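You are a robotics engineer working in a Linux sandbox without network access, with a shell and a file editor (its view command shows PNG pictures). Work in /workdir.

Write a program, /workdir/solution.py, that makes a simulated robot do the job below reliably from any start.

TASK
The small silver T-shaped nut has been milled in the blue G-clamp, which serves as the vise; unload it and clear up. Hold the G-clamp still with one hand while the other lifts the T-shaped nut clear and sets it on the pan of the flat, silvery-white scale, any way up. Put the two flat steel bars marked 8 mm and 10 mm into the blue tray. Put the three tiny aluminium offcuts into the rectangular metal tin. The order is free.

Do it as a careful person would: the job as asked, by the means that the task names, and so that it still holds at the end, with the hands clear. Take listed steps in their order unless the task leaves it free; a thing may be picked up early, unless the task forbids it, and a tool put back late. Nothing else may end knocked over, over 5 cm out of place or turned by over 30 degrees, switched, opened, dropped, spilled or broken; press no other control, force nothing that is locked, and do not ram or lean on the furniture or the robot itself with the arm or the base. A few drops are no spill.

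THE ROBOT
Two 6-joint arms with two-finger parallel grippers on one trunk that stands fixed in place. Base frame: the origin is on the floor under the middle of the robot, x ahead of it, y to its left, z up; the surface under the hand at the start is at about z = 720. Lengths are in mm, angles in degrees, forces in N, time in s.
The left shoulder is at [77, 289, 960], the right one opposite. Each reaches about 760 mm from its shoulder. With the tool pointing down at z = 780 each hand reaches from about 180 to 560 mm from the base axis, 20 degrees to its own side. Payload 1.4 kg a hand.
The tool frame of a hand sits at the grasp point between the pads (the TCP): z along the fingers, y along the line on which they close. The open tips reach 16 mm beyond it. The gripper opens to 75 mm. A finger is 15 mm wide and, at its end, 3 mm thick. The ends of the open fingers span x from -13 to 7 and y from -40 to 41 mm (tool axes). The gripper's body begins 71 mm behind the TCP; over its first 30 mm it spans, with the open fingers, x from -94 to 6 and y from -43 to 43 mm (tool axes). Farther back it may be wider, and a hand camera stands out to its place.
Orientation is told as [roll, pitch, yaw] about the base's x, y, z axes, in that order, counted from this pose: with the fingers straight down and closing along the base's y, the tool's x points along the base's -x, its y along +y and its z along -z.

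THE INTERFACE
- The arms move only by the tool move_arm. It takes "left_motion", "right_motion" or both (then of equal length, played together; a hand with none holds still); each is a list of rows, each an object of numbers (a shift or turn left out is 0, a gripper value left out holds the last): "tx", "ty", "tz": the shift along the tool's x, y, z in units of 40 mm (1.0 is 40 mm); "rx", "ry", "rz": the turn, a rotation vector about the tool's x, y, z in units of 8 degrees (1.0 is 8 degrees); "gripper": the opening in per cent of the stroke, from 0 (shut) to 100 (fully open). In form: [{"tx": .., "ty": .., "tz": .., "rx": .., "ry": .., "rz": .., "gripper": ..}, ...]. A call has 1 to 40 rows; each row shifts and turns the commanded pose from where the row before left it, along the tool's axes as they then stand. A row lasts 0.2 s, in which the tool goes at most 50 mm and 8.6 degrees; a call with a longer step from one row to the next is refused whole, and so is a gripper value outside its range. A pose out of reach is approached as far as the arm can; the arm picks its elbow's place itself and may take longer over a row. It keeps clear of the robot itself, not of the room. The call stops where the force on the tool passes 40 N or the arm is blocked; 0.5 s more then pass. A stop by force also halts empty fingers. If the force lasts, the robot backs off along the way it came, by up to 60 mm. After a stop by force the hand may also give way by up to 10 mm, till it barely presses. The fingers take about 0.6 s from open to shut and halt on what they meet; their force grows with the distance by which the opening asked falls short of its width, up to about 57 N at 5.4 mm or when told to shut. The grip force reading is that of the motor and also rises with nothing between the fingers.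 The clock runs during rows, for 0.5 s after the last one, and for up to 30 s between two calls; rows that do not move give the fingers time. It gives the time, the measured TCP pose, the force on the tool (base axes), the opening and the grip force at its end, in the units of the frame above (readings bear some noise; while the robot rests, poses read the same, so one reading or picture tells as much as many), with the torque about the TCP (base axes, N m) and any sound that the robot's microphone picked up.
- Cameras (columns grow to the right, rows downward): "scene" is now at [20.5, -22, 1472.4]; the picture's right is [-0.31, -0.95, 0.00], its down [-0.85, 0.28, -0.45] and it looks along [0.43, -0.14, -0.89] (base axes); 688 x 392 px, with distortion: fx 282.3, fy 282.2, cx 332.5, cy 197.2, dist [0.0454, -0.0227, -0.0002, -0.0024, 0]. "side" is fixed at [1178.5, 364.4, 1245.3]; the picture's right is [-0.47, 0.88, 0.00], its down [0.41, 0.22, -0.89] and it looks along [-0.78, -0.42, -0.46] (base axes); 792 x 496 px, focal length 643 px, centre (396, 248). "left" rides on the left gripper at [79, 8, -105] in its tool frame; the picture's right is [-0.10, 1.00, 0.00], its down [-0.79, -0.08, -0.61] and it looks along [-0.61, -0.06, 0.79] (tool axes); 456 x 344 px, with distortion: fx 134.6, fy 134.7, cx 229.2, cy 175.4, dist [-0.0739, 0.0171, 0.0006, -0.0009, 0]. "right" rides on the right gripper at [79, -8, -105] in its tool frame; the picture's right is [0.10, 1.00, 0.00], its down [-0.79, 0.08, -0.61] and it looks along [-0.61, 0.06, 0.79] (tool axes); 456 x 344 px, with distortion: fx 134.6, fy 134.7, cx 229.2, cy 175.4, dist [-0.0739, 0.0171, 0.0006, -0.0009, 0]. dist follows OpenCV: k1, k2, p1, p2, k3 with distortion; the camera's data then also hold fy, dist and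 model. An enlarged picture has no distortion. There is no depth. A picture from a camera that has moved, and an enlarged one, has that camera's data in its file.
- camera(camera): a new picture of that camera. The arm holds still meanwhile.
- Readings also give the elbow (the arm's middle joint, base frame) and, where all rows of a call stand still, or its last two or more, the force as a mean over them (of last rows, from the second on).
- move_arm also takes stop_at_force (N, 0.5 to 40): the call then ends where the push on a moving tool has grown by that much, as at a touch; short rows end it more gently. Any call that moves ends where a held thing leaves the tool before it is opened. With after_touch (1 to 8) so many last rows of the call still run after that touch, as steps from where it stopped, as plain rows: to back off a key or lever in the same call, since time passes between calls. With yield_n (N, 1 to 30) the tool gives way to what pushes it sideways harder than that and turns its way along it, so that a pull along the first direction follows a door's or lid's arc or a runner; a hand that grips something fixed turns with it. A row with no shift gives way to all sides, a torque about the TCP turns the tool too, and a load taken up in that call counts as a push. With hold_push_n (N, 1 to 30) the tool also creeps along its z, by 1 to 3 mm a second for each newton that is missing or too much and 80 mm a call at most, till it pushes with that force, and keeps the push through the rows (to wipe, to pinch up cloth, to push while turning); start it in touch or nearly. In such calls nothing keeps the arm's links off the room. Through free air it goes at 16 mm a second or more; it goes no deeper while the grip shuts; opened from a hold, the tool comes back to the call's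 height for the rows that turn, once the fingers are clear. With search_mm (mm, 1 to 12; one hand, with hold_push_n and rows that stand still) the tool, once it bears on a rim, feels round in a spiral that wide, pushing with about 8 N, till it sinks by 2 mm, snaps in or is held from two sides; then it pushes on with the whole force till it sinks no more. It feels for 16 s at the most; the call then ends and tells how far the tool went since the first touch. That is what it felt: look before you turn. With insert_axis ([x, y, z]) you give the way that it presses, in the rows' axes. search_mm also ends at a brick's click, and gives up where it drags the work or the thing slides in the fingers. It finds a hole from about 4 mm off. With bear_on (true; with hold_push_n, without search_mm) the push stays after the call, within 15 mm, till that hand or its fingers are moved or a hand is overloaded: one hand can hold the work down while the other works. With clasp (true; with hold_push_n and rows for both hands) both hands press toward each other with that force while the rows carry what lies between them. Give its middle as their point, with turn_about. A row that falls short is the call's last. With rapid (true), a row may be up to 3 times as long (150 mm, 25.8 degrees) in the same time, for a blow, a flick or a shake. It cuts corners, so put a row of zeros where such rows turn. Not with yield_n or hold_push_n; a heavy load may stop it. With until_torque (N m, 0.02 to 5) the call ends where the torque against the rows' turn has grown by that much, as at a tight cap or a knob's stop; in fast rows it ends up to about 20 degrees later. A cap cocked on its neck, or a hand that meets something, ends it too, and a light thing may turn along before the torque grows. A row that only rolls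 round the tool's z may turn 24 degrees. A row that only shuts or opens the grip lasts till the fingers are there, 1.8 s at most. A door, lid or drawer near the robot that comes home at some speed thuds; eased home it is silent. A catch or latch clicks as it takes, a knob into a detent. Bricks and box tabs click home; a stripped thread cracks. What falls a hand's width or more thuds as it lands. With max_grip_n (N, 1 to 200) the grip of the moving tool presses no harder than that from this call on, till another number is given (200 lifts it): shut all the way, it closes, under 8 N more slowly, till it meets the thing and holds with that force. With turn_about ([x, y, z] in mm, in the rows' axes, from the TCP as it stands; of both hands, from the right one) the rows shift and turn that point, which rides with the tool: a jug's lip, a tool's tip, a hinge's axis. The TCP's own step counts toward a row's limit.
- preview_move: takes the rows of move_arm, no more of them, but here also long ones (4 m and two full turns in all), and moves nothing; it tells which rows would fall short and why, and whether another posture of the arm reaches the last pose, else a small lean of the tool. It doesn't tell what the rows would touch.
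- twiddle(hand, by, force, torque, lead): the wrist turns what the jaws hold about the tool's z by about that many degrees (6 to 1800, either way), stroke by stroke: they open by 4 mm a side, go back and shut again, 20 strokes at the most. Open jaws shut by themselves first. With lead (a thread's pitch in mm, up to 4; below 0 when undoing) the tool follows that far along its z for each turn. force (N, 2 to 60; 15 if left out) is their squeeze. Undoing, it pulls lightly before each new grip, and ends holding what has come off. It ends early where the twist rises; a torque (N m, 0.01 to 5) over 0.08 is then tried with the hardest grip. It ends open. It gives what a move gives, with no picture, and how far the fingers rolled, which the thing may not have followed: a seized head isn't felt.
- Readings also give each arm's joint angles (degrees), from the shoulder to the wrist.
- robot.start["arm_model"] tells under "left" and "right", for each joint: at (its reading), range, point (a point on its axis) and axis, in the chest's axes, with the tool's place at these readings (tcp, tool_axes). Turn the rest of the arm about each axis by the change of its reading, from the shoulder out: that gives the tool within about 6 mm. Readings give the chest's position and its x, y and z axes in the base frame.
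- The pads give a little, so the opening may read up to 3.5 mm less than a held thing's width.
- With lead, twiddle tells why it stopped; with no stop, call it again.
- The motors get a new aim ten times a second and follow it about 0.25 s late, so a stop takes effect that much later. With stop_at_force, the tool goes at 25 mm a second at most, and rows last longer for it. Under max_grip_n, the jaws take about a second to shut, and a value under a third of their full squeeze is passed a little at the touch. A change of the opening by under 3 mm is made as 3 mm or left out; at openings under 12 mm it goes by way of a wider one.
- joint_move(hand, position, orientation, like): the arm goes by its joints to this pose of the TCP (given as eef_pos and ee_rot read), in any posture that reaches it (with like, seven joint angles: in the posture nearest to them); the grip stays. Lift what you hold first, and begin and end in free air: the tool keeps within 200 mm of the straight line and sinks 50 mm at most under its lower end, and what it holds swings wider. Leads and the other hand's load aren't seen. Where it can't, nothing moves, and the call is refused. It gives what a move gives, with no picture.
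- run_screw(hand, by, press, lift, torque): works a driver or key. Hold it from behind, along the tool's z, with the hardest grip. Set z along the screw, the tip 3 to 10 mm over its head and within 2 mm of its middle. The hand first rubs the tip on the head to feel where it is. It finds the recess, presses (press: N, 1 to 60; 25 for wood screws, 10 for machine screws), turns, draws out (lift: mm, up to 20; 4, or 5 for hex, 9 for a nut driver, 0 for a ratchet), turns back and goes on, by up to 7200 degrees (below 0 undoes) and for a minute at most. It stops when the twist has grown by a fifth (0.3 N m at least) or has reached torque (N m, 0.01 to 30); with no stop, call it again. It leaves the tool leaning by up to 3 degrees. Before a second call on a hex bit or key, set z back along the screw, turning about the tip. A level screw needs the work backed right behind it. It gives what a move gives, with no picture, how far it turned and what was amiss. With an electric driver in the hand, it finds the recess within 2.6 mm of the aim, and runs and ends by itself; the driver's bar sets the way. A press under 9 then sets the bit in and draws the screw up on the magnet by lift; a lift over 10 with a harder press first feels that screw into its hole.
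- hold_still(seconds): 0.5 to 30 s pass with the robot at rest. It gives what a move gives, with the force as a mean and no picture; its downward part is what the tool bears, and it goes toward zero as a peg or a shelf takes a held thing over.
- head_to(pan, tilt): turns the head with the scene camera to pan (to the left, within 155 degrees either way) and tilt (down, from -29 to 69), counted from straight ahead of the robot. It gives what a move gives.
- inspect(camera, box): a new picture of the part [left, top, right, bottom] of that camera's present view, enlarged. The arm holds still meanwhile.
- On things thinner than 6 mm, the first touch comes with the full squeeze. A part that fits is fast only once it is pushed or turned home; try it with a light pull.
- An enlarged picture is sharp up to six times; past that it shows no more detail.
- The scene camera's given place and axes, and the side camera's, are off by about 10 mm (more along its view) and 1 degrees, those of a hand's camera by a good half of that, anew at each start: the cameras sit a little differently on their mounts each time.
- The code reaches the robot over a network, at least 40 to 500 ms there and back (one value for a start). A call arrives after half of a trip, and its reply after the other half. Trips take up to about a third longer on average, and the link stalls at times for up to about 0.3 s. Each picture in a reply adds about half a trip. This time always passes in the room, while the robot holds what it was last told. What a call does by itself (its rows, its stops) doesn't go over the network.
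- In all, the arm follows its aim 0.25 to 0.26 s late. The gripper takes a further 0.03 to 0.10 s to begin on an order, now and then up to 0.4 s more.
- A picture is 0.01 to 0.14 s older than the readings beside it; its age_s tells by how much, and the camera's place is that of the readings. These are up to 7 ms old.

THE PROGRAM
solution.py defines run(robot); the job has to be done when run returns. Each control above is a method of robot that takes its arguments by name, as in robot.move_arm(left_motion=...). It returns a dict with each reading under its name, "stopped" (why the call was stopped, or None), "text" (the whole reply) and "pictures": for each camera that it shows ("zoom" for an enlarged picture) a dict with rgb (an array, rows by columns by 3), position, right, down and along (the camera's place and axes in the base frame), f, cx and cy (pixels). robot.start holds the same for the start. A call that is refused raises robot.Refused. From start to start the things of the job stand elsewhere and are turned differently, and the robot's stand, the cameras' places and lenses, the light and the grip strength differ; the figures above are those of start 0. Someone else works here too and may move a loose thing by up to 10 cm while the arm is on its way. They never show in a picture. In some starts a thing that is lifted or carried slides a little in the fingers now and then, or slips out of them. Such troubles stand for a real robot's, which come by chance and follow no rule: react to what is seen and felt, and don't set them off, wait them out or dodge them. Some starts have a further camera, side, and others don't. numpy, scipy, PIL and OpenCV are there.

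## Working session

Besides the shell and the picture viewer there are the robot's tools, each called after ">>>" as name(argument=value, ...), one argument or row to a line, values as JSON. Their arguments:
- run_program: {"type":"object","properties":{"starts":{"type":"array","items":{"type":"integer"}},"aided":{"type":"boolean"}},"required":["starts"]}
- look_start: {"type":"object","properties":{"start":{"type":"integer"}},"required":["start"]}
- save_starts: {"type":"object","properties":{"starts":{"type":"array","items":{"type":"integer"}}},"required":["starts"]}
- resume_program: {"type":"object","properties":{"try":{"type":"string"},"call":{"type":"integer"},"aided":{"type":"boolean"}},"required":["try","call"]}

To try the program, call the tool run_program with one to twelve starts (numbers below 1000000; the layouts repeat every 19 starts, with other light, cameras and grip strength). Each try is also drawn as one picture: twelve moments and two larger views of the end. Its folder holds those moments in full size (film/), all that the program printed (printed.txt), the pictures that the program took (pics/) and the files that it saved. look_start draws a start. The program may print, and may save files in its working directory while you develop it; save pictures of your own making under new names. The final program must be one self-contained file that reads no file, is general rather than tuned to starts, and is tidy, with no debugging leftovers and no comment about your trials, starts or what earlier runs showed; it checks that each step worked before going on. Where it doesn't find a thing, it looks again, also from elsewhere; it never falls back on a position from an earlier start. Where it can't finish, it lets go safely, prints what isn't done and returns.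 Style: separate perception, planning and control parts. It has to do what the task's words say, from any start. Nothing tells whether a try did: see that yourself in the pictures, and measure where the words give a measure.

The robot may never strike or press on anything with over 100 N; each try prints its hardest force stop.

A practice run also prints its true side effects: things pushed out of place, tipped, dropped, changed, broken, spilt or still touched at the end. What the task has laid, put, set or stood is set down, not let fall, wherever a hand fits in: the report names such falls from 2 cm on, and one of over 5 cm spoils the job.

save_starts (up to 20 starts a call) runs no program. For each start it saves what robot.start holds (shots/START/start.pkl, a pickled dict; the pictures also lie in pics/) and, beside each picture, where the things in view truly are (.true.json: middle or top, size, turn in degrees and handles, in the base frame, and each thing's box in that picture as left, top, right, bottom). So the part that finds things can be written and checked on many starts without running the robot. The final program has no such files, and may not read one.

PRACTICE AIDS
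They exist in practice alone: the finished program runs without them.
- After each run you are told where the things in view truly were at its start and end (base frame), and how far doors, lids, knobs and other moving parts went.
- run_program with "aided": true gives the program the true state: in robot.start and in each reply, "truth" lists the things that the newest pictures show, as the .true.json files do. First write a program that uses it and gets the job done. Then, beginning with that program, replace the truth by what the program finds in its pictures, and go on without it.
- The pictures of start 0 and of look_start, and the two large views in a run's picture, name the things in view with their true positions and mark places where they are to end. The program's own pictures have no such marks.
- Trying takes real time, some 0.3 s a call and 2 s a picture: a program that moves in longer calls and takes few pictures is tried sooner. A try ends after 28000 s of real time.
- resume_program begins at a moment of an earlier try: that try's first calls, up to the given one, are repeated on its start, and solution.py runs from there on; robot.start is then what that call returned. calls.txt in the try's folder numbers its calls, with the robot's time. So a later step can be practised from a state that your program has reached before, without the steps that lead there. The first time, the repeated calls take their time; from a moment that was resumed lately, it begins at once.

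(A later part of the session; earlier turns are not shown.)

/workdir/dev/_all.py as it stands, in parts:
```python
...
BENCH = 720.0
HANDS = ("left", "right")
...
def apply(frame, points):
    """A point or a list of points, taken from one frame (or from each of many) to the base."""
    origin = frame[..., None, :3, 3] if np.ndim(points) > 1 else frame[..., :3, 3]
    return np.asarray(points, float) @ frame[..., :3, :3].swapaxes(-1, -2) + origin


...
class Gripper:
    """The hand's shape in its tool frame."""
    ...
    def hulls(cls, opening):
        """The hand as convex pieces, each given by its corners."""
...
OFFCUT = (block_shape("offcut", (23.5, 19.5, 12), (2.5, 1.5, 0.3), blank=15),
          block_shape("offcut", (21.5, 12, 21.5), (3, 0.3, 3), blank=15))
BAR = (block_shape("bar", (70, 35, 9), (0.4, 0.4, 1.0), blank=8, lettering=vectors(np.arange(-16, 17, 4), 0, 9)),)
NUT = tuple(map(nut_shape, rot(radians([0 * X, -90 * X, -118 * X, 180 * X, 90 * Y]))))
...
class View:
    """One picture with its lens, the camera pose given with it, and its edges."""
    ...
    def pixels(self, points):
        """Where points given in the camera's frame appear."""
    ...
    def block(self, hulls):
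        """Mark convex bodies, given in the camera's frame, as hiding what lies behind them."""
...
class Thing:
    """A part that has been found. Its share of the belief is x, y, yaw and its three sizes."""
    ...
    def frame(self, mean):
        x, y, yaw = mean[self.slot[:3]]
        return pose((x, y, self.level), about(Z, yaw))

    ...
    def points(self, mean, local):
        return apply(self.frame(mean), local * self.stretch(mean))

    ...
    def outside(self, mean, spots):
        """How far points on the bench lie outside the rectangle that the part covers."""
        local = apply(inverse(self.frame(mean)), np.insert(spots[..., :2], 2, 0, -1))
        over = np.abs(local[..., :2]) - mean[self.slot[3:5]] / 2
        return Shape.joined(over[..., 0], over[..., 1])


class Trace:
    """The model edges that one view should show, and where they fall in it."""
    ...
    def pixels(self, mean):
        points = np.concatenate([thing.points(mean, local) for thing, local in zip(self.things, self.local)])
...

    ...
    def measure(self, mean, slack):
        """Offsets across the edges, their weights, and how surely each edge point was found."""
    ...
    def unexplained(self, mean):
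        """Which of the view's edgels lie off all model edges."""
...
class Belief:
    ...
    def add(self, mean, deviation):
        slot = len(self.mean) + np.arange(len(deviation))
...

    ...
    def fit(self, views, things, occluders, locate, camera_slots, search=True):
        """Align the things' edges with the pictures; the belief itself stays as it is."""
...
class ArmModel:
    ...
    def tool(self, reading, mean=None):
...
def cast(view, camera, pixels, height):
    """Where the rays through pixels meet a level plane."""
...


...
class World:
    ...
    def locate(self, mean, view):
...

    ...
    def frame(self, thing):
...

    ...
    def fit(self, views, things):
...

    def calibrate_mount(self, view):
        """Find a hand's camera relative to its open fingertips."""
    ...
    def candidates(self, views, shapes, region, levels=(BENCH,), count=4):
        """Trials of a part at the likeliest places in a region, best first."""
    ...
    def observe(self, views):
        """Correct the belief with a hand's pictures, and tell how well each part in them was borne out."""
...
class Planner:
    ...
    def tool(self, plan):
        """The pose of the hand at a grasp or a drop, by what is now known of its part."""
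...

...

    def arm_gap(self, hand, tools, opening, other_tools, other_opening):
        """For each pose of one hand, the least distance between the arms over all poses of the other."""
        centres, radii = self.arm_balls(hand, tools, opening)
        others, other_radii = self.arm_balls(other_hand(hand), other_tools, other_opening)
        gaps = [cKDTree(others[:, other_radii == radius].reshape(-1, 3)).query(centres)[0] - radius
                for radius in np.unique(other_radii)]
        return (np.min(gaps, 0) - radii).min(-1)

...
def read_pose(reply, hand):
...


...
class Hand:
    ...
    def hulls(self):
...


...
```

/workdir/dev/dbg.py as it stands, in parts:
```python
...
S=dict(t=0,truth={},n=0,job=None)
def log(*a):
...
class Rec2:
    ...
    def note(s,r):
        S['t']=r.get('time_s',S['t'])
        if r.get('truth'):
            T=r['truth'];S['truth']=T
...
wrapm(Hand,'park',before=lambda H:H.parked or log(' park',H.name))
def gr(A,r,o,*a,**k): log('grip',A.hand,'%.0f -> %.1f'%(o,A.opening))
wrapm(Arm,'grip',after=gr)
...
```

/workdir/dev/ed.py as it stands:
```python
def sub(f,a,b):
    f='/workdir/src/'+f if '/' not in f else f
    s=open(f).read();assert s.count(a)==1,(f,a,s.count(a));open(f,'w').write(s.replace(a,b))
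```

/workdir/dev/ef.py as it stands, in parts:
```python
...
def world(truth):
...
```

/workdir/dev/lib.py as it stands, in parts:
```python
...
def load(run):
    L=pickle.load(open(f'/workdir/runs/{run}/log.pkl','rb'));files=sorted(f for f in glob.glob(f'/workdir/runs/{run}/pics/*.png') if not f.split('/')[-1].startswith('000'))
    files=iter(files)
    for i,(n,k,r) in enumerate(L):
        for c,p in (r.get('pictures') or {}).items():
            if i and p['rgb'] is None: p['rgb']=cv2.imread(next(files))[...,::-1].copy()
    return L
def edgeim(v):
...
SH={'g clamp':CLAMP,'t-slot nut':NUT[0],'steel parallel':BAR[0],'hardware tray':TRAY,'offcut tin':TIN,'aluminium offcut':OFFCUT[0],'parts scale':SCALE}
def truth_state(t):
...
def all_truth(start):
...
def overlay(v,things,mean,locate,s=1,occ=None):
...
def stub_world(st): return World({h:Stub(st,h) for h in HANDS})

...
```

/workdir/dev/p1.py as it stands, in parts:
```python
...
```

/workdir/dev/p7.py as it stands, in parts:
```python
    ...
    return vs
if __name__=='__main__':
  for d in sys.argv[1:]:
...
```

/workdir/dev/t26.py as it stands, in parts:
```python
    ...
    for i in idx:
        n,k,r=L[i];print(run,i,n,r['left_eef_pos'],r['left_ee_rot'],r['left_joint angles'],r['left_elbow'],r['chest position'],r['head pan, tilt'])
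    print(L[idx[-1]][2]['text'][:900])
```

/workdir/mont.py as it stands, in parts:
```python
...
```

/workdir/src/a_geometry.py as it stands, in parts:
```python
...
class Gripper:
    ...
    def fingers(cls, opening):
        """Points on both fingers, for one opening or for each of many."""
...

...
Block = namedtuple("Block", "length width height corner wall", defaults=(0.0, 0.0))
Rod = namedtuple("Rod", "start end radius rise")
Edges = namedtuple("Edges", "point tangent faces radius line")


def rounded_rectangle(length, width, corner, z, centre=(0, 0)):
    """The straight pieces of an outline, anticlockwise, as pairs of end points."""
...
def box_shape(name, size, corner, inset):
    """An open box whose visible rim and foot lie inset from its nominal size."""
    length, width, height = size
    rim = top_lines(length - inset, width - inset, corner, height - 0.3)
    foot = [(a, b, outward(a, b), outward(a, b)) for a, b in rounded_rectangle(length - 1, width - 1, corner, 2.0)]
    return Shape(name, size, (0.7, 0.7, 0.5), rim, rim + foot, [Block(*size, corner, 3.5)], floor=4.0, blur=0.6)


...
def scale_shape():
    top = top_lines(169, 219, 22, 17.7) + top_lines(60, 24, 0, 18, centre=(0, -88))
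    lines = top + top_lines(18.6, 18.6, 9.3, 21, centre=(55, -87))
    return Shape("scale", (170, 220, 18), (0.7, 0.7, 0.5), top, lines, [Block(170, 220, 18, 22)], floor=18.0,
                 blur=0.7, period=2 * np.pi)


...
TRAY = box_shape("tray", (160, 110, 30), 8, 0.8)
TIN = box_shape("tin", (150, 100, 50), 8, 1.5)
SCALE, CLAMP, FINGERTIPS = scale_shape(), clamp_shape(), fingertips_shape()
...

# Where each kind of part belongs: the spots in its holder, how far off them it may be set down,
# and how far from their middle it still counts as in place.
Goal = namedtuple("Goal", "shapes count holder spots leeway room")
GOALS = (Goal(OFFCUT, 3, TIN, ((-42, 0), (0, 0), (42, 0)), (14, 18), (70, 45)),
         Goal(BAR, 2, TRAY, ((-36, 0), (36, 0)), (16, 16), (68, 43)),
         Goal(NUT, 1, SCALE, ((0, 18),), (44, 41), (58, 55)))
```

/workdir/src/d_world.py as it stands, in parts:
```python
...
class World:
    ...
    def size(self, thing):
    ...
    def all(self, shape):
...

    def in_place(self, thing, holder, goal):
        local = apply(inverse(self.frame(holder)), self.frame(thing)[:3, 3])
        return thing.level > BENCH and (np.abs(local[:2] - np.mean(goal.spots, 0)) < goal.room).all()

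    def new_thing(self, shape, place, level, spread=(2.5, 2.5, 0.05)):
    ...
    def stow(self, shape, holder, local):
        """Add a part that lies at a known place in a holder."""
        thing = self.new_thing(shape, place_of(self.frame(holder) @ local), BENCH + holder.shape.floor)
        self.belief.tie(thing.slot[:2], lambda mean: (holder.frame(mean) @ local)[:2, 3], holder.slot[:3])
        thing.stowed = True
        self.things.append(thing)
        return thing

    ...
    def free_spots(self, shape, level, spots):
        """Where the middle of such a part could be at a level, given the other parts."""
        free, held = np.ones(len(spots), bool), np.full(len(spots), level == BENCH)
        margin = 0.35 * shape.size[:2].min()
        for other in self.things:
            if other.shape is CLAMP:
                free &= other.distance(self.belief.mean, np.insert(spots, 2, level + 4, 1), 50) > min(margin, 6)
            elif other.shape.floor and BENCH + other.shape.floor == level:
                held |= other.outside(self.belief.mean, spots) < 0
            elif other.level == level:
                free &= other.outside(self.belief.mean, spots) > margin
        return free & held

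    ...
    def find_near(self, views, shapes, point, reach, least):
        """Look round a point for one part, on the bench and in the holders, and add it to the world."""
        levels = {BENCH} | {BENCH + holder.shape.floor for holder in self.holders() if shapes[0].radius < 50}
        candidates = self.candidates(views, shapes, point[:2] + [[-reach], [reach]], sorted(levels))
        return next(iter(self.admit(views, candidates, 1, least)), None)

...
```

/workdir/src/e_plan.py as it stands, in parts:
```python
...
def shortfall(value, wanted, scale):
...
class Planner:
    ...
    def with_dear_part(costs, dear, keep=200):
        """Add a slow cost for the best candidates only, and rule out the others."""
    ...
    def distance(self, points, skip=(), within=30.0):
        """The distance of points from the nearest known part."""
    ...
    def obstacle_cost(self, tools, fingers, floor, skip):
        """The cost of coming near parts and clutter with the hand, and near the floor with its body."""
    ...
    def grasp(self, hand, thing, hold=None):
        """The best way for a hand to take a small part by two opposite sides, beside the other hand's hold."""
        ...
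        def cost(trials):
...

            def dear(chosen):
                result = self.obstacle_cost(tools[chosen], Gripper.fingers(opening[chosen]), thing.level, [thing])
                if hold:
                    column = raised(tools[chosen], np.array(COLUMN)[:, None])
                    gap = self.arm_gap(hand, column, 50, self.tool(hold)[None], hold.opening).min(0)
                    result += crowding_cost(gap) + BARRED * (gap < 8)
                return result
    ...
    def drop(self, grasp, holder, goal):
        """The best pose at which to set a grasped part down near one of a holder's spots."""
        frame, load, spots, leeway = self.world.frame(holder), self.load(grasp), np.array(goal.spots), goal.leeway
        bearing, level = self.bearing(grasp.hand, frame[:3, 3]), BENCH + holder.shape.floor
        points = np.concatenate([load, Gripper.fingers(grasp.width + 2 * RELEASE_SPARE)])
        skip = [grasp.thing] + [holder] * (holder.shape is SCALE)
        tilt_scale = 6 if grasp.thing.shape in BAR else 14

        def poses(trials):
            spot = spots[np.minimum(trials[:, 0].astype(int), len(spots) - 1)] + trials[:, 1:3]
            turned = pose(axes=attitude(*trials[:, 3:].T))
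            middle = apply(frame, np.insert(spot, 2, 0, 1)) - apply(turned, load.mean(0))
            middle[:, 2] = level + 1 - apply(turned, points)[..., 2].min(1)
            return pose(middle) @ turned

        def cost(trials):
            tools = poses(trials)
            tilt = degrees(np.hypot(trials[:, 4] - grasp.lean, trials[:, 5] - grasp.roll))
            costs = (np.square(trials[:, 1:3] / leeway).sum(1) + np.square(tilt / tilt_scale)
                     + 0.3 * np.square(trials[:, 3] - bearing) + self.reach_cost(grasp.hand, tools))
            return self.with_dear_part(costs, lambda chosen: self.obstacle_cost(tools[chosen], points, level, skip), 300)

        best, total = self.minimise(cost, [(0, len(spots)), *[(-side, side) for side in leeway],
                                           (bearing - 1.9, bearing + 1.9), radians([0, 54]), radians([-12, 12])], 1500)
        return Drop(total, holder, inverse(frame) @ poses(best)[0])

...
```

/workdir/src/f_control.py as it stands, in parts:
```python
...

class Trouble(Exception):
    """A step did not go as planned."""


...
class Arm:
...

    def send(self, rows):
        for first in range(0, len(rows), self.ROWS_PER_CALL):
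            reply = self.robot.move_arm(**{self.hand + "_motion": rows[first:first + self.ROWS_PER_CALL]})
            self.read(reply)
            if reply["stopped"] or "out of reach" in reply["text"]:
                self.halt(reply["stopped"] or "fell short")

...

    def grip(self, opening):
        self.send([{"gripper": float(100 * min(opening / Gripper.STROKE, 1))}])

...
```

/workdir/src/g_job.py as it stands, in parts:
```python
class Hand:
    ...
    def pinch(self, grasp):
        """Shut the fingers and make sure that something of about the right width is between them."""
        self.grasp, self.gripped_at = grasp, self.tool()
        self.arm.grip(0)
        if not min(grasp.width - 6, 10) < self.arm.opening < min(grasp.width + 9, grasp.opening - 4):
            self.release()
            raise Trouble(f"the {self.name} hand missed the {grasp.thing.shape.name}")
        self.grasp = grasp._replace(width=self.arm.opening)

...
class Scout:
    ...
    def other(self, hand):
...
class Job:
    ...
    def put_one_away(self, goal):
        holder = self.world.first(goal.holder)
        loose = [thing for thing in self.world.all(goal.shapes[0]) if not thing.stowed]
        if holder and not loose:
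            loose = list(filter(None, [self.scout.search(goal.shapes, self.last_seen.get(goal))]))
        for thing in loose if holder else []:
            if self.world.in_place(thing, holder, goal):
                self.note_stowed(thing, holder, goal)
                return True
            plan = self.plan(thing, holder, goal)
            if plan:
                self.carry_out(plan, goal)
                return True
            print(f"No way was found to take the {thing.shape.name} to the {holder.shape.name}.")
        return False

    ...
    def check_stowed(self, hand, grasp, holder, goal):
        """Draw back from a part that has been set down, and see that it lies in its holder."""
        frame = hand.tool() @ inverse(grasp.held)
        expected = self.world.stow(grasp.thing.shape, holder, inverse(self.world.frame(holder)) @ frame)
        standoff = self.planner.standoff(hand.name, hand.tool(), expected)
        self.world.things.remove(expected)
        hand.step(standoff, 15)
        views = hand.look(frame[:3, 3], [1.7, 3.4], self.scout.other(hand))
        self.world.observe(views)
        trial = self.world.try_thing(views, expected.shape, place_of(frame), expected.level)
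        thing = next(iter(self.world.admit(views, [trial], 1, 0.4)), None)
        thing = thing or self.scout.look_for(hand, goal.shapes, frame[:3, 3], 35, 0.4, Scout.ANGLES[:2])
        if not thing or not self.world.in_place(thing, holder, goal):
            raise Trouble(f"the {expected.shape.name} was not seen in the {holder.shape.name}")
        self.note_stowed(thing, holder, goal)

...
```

View /workdir/v/b.png

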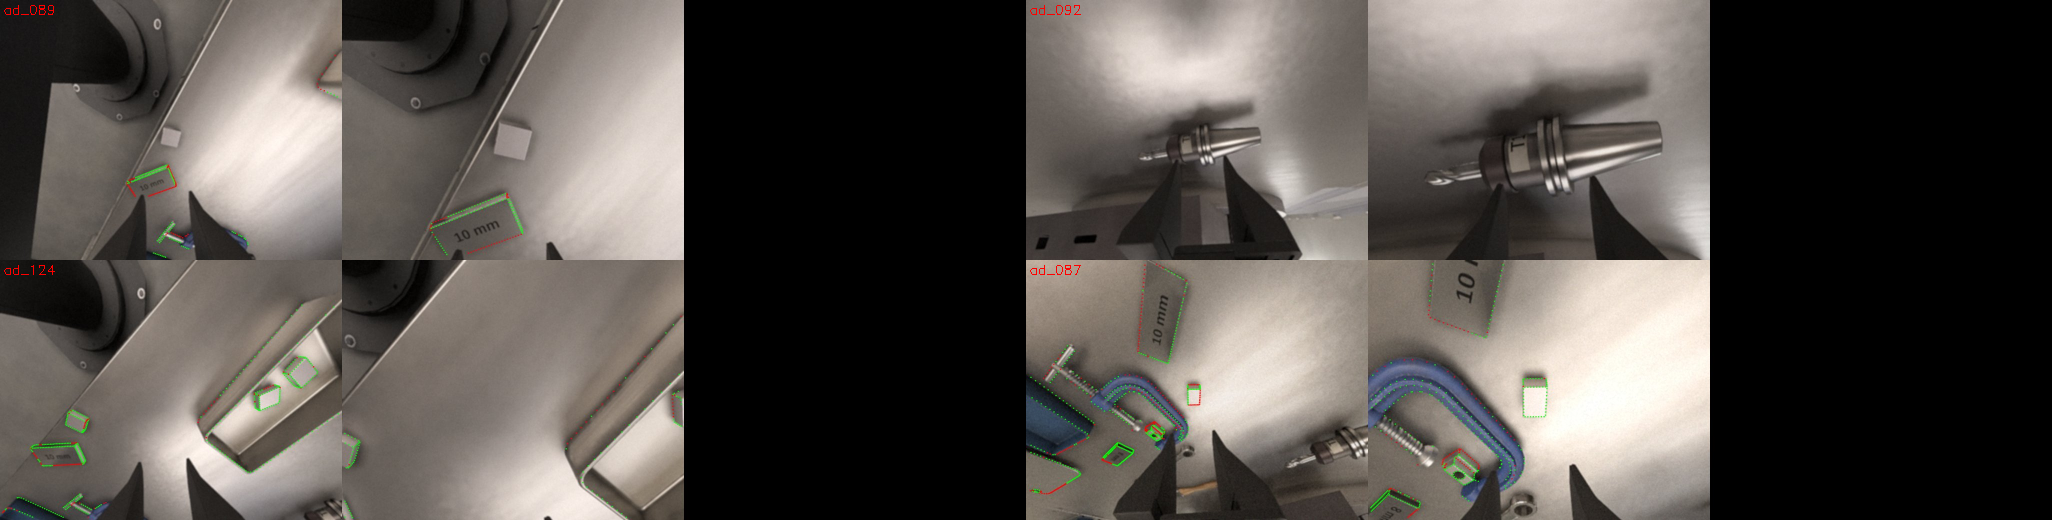

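```bash
cd /workdir; cat > dev/rp.py <<'E'
from lib import *
def looks(L):
    """(index, hand, views, readings) of every look with a hand's camera, hands masked."""
    out=[];last={h:(read_pose(L[0][2],h),75.) for h in HANDS};i=1;T=L[0][2].get('truth')
    while i<len(L):
        n,k,r=L[i]
        if 'left_eef_pos' in r: last={h:(read_pose(r,h),r[h+'_opening']) for h in HANDS}
        if n=='inspect' and k['camera'] in HANDS:
            ps=[]
            while i<len(L) and L[i][0]=='inspect' and L[i][1]['camera']==k['camera']: ps.append(L[i][2]['pictures']['zoom']);i+=1
            out.append((i-1,k['camera'],ps,dict(last)))
        else: i+=1
    return out
def truth_at(L,i):
    """latest true record of each thing up to call i (matched by name and nearness)"""
    return [t for t in (L[i][2].get('truth') or []) if t['name'] in SH]
def masked(W,h,ps,last):
    vs=[View(p,h) for p in ps];cam=inverse(W.locate(W.belief.mean,vs[0]))
    for v in vs: v.block([apply(cam,apply(W.models[g].tool(last[g][0]),pc)) for g in HANDS for pc in Gripper.hulls(last[g][1])])
    return vs
def big_world(L,n0):
    W=stub_world(L[0][2])
    for t in all_truth(n0):
        s,m=truth_state(t)
        if s.radius>50: W.things.append(Thing(s,W.belief.add(m,[1,1,.01,.5,.5,.5])))
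    W.clutter=cKDTree(np.array([[0,0.]]));return W
def calibrated(run,upto):
    L=load(run);n0=int(run.split('start')[1]);W=big_world(L,n0)
    for i,h,ps,last in looks(L):
        if i<10: W.calibrate_mount(View(ps[0],h));continue
        if i>upto: break
        if i<48 or i>upto-25:
            vs=masked(W,h,ps,last);W.observe(vs)
    return L,W,vs
def parts_of(W,views,thing,mean):
    shape=thing.shape;out=[]
    for view in views:
        trace=Trace(view,[thing],W.things+[thing],mean,W.locate)
        if not len(trace.owner): continue
        f=np.bincount(trace.axis,trace.measure(mean,0)[2],3);s=np.bincount(trace.axis,trace.share,3)
        depth=thing.outside(mean,cast(view,W.locate(mean,view),view.points[trace.unexplained(mean)],thing.level+mean[thing.slot[5]]))
        out.append('found %s of %s stray %d len %d'%(f.round(),s.round(),np.count_nonzero((depth<6)&(depth>-shape.blank)),(trace.share*trace.blur).sum()/shape.blur*shape.spacing))
    return out
def crop(W,v,thing,mean,r=60,s=3):
    u=v.pixels(apply(inverse(W.locate(mean,v)),thing.frame(mean)[:3,3]+6*Z)).astype(int);u=np.clip(u,0,v.size-1)
    e=View.__new__(View);e.__dict__=dict(v.__dict__);e.rgb=edgeim(v)[...,::-1]
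    ims=[overlay(v,[thing],mean,W.locate,s,W.things+[thing]),cv2.resize(edgeim(v),None,fx=s,fy=s,interpolation=cv2.INTER_NEAREST)]
    return np.vstack([np.pad(im,((r*s,r*s),(r*s,r*s),(0,0)))[u[1]*s:(u[1]+2*r)*s,u[0]*s:(u[0]+2*r)*s] for im in ims])
if __name__=='__main__':
    run,upto=sys.argv[1],int(sys.argv[2]);L,W,vs=calibrated(run,upto);pt=np.array([float(x) for x in sys.argv[3:5]]);shapes={'o':OFFCUT,'n':NUT,'b':BAR}[sys.argv[5]]
    C=W.candidates(vs,shapes,pt+np.array([[-60],[60]]),[BENCH,BENCH+4,BENCH+18])
    for c in C[:4]: print(round(c.likeness,2),shapes.index(c.thing.shape),c.thing.level,c.place,c.fit.mean[c.thing.slot],parts_of(W,vs,c.thing,c.fit.mean))
    cv2.imwrite('v/a.png',np.hstack([crop(W,v,c.thing,c.fit.mean) for c in C[:2] for v in vs]))
E
python3 dev/rp.py 017_start17 89 268 1 o
```

```text
0.35 1 720.0 [267.     0.     0.39] [265.59   2.01   0.34  20.57  12.31  28.72] ['found [15. 10.  2.] of [23. 10.  5.] stray 15 len 95', 'found [18. 10.  5.] of [27. 10. 10.] stray 90 len 219']
0.34 0 720.0 [290.   -50.     2.51] [289.21 -48.5    2.51  20.51  18.42  12.06] ['found [ 5. 12.  1.] of [16. 16.  5.] stray 10 len 79', 'found [18. 16.  3.] of [27. 24.  9.] stray 59 len 243']
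0.26 0 720.0 [267.     1.     0.31] [267.31   1.29   0.34  22.59  19.57  11.94] ['found [15. 15.  1.] of [22. 15.  2.] stray 32 len 90', 'found [22. 16.  2.] of [27. 16.  4.] stray 126 len 205']
0.21 1 720.0 [289.   -43.     2.47] [288.39 -42.63   2.46  21.36  12.25  22.82] ['found [9. 6. 2.] of [19. 12.  9.] stray 15 len 88', 'found [13.  9.  5.] of [27. 15. 18.] stray 71 len 250']
```

View /workdir/v/a.png

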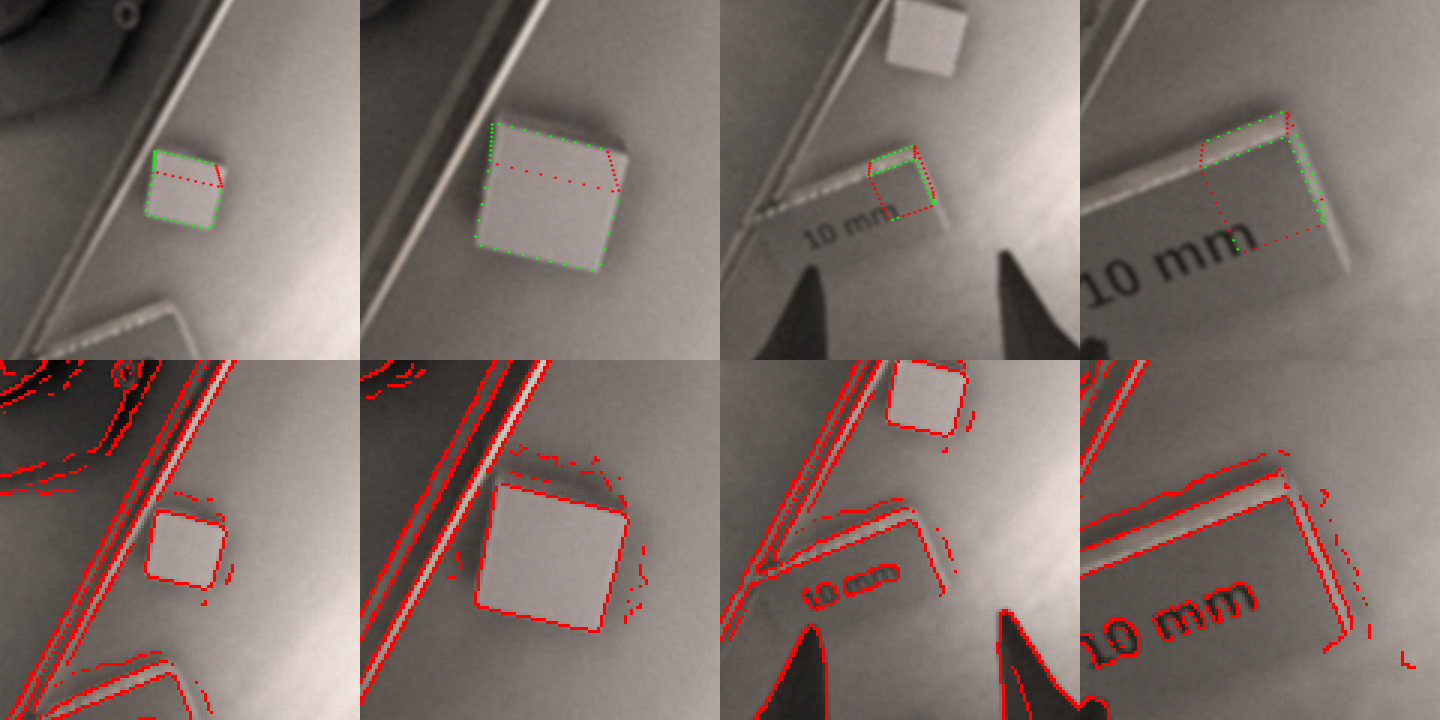

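```bash
cd /workdir; python3 - <<'E'
import sys;sys.path.insert(0,'dev')
from ed import sub
sub('a_geometry.py','''# Where each kind of part belongs: the spots in its holder, how far off them it may be set down,
# and how far from their middle it still counts as in place.
Goal = namedtuple("Goal", "shapes count holder spots leeway room")
GOALS = (Goal(OFFCUT, 3, TIN, ((-42, 0), (0, 0), (42, 0)), (14, 18), (70, 45)),
         Goal(BAR, 2, TRAY, ((-36, 0), (36, 0)), (16, 16), (68, 43)),
         Goal(NUT, 1, SCALE, ((0, 18),), (44, 41), (58, 55)))''','''# Where each kind of part belongs: the spots in its holder, and how far it may be set off them.
Goal = namedtuple("Goal", "shapes count holder spots leeway")
GOALS = (Goal(OFFCUT, 3, TIN, ((-42, 0), (0, 0), (42, 0)), (14, 18)),
         Goal(BAR, 2, TRAY, ((-36, 0), (36, 0)), (16, 16)),
         Goal(NUT, 1, SCALE, ((0, 18),), (44, 41)))''')
sub('a_geometry.py','''Edges = namedtuple("Edges", "point tangent faces radius line")
''','''Edges = namedtuple("Edges", "point tangent faces radius line")
# The level rectangle of a holder on which parts may lie.
Floor = namedtuple("Floor", "height middle size")
''')
sub('a_geometry.py','''[Block(*size, corner, 3.5)], floor=4.0, blur=0.6)''','''[Block(*size, corner, 3.5)],
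                 floor=Floor(4.0, (0, 0), size[:2]), blur=0.6)''')
sub('a_geometry.py','''[Block(170, 220, 18, 22)], floor=18.0,
                 blur=0.7, period=2 * np.pi)''','''[Block(170, 220, 18, 22)],
                 floor=Floor(18.0, (0, 18), (146, 140)), blur=0.7, period=2 * np.pi)''')
sub('d_world.py','''    def in_place(self, thing, holder, goal):
        local = apply(inverse(self.frame(holder)), self.frame(thing)[:3, 3])
        return thing.level > BENCH and (np.abs(local[:2] - np.mean(goal.spots, 0)) < goal.room).all()
''','''    def over_floor(self, holder, spots):
        """Which spots lie well within the floor of a holder."""
        local, floor = apply(inverse(self.frame(holder)), np.insert(spots, 2, 0, -1)), holder.shape.floor
        return (np.abs(local[..., :2] - floor.middle) < np.divide(floor.size, 2) - 8).all(-1)

    def lies_in(self, thing, holder):
        return thing.level > BENCH and self.over_floor(holder, self.frame(thing)[:2, 3])
''')
sub('d_world.py','BENCH + holder.shape.floor)','BENCH + holder.shape.floor.height)')
sub('d_world.py','''BENCH + other.shape.floor == level:
                held |= other.outside(self.belief.mean, spots) < 0''','''BENCH + other.shape.floor.height == level:
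                held |= self.over_floor(other, spots)''')
sub('d_world.py','{BENCH + holder.shape.floor for','{BENCH + holder.shape.floor.height for')
sub('e_plan.py','BENCH + holder.shape.floor\n','BENCH + holder.shape.floor.height\n')
sub('g_job.py','if self.world.in_place(thing, holder, goal):','if self.world.lies_in(thing, holder):')
sub('g_job.py','not self.world.in_place(thing, holder, goal):','not self.world.lies_in(thing, holder):')
sub('e_plan.py','''            return self.with_dear_part(costs, lambda chosen: self.obstacle_cost(tools[chosen], points, level, skip), 300)
''','''
            def dear(chosen):
                room = self.distance(apply(tools[chosen], load) * [1, 1, 0] + (level + 4) * Z, skip, 8.0).min(1)
                return self.obstacle_cost(tools[chosen], points, level, skip) + shortfall(room, 8, 2)
            return self.with_dear_part(costs, dear, 300)
''')
sub('f_control.py','''    def send(self, rows):
        for first in range(0, len(rows), self.ROWS_PER_CALL):
            reply = self.robot.move_arm(**{self.hand + "_motion": rows[first:first + self.ROWS_PER_CALL]})''','''    def send(self, rows, **options):
        for first in range(0, len(rows), self.ROWS_PER_CALL):
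            reply = self.robot.move_arm(**{self.hand + "_motion": rows[first:first + self.ROWS_PER_CALL]}, **options)''')
sub('f_control.py','''    def grip(self, opening):
        self.send([{"gripper": float(100 * min(opening / Gripper.STROKE, 1))}])''','''    def grip(self, opening, force=FULL_GRIP):
        self.send([{"gripper": float(100 * min(opening / Gripper.STROKE, 1))}], max_grip_n=force)''')
sub('f_control.py','''class Trouble(Exception):''','''# The clamp is held lightly, since a full squeeze would twist it into line with the fingers.
FULL_GRIP, LIGHT_GRIP = 200.0, 14.0


class Trouble(Exception):''')
sub('g_job.py','''        self.arm.grip(0)
''','''        self.arm.grip(0, LIGHT_GRIP if grasp.thing.shape is CLAMP else FULL_GRIP)
''')
sub('/workdir/dev/dbg.py',"def gr(A,r,o,*a,**k): log('grip',A.hand,'%.0f -> %.1f'%(o,A.opening))","def gr(A,r,o,*a,**k): log('grip',A.hand,'%.0f -> %.1f'%(o,A.opening),'force',S['last'].get(A.hand+'_grasp_force'))")
sub('/workdir/dev/dbg.py',"        S['t']=r.get('time_s',S['t'])\n","        S['t']=r.get('time_s',S['t']);S['last']=r\n")
E
python3 dev/p1.py 9 12; cp dev/solution_dev.py solution.py
```

```text
9
   nut [602.  17.] r c10.9 l32 r11 s7 m12 d0.0 HOLD l c12.8 l49 r18 s-10 m33 at [-39.  24.] gap 20 34 30s
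12
   bar [689. 146.] l c10.1 l45 r-7 s-16 m10 d0.0
   nut [573. 279.] l c9.5 l26 r-4 s-25 m55 d4.8 HOLD r c16.1 l41 r18 s2 m11 at [-73. -25.] gap 26 -29 19s
```

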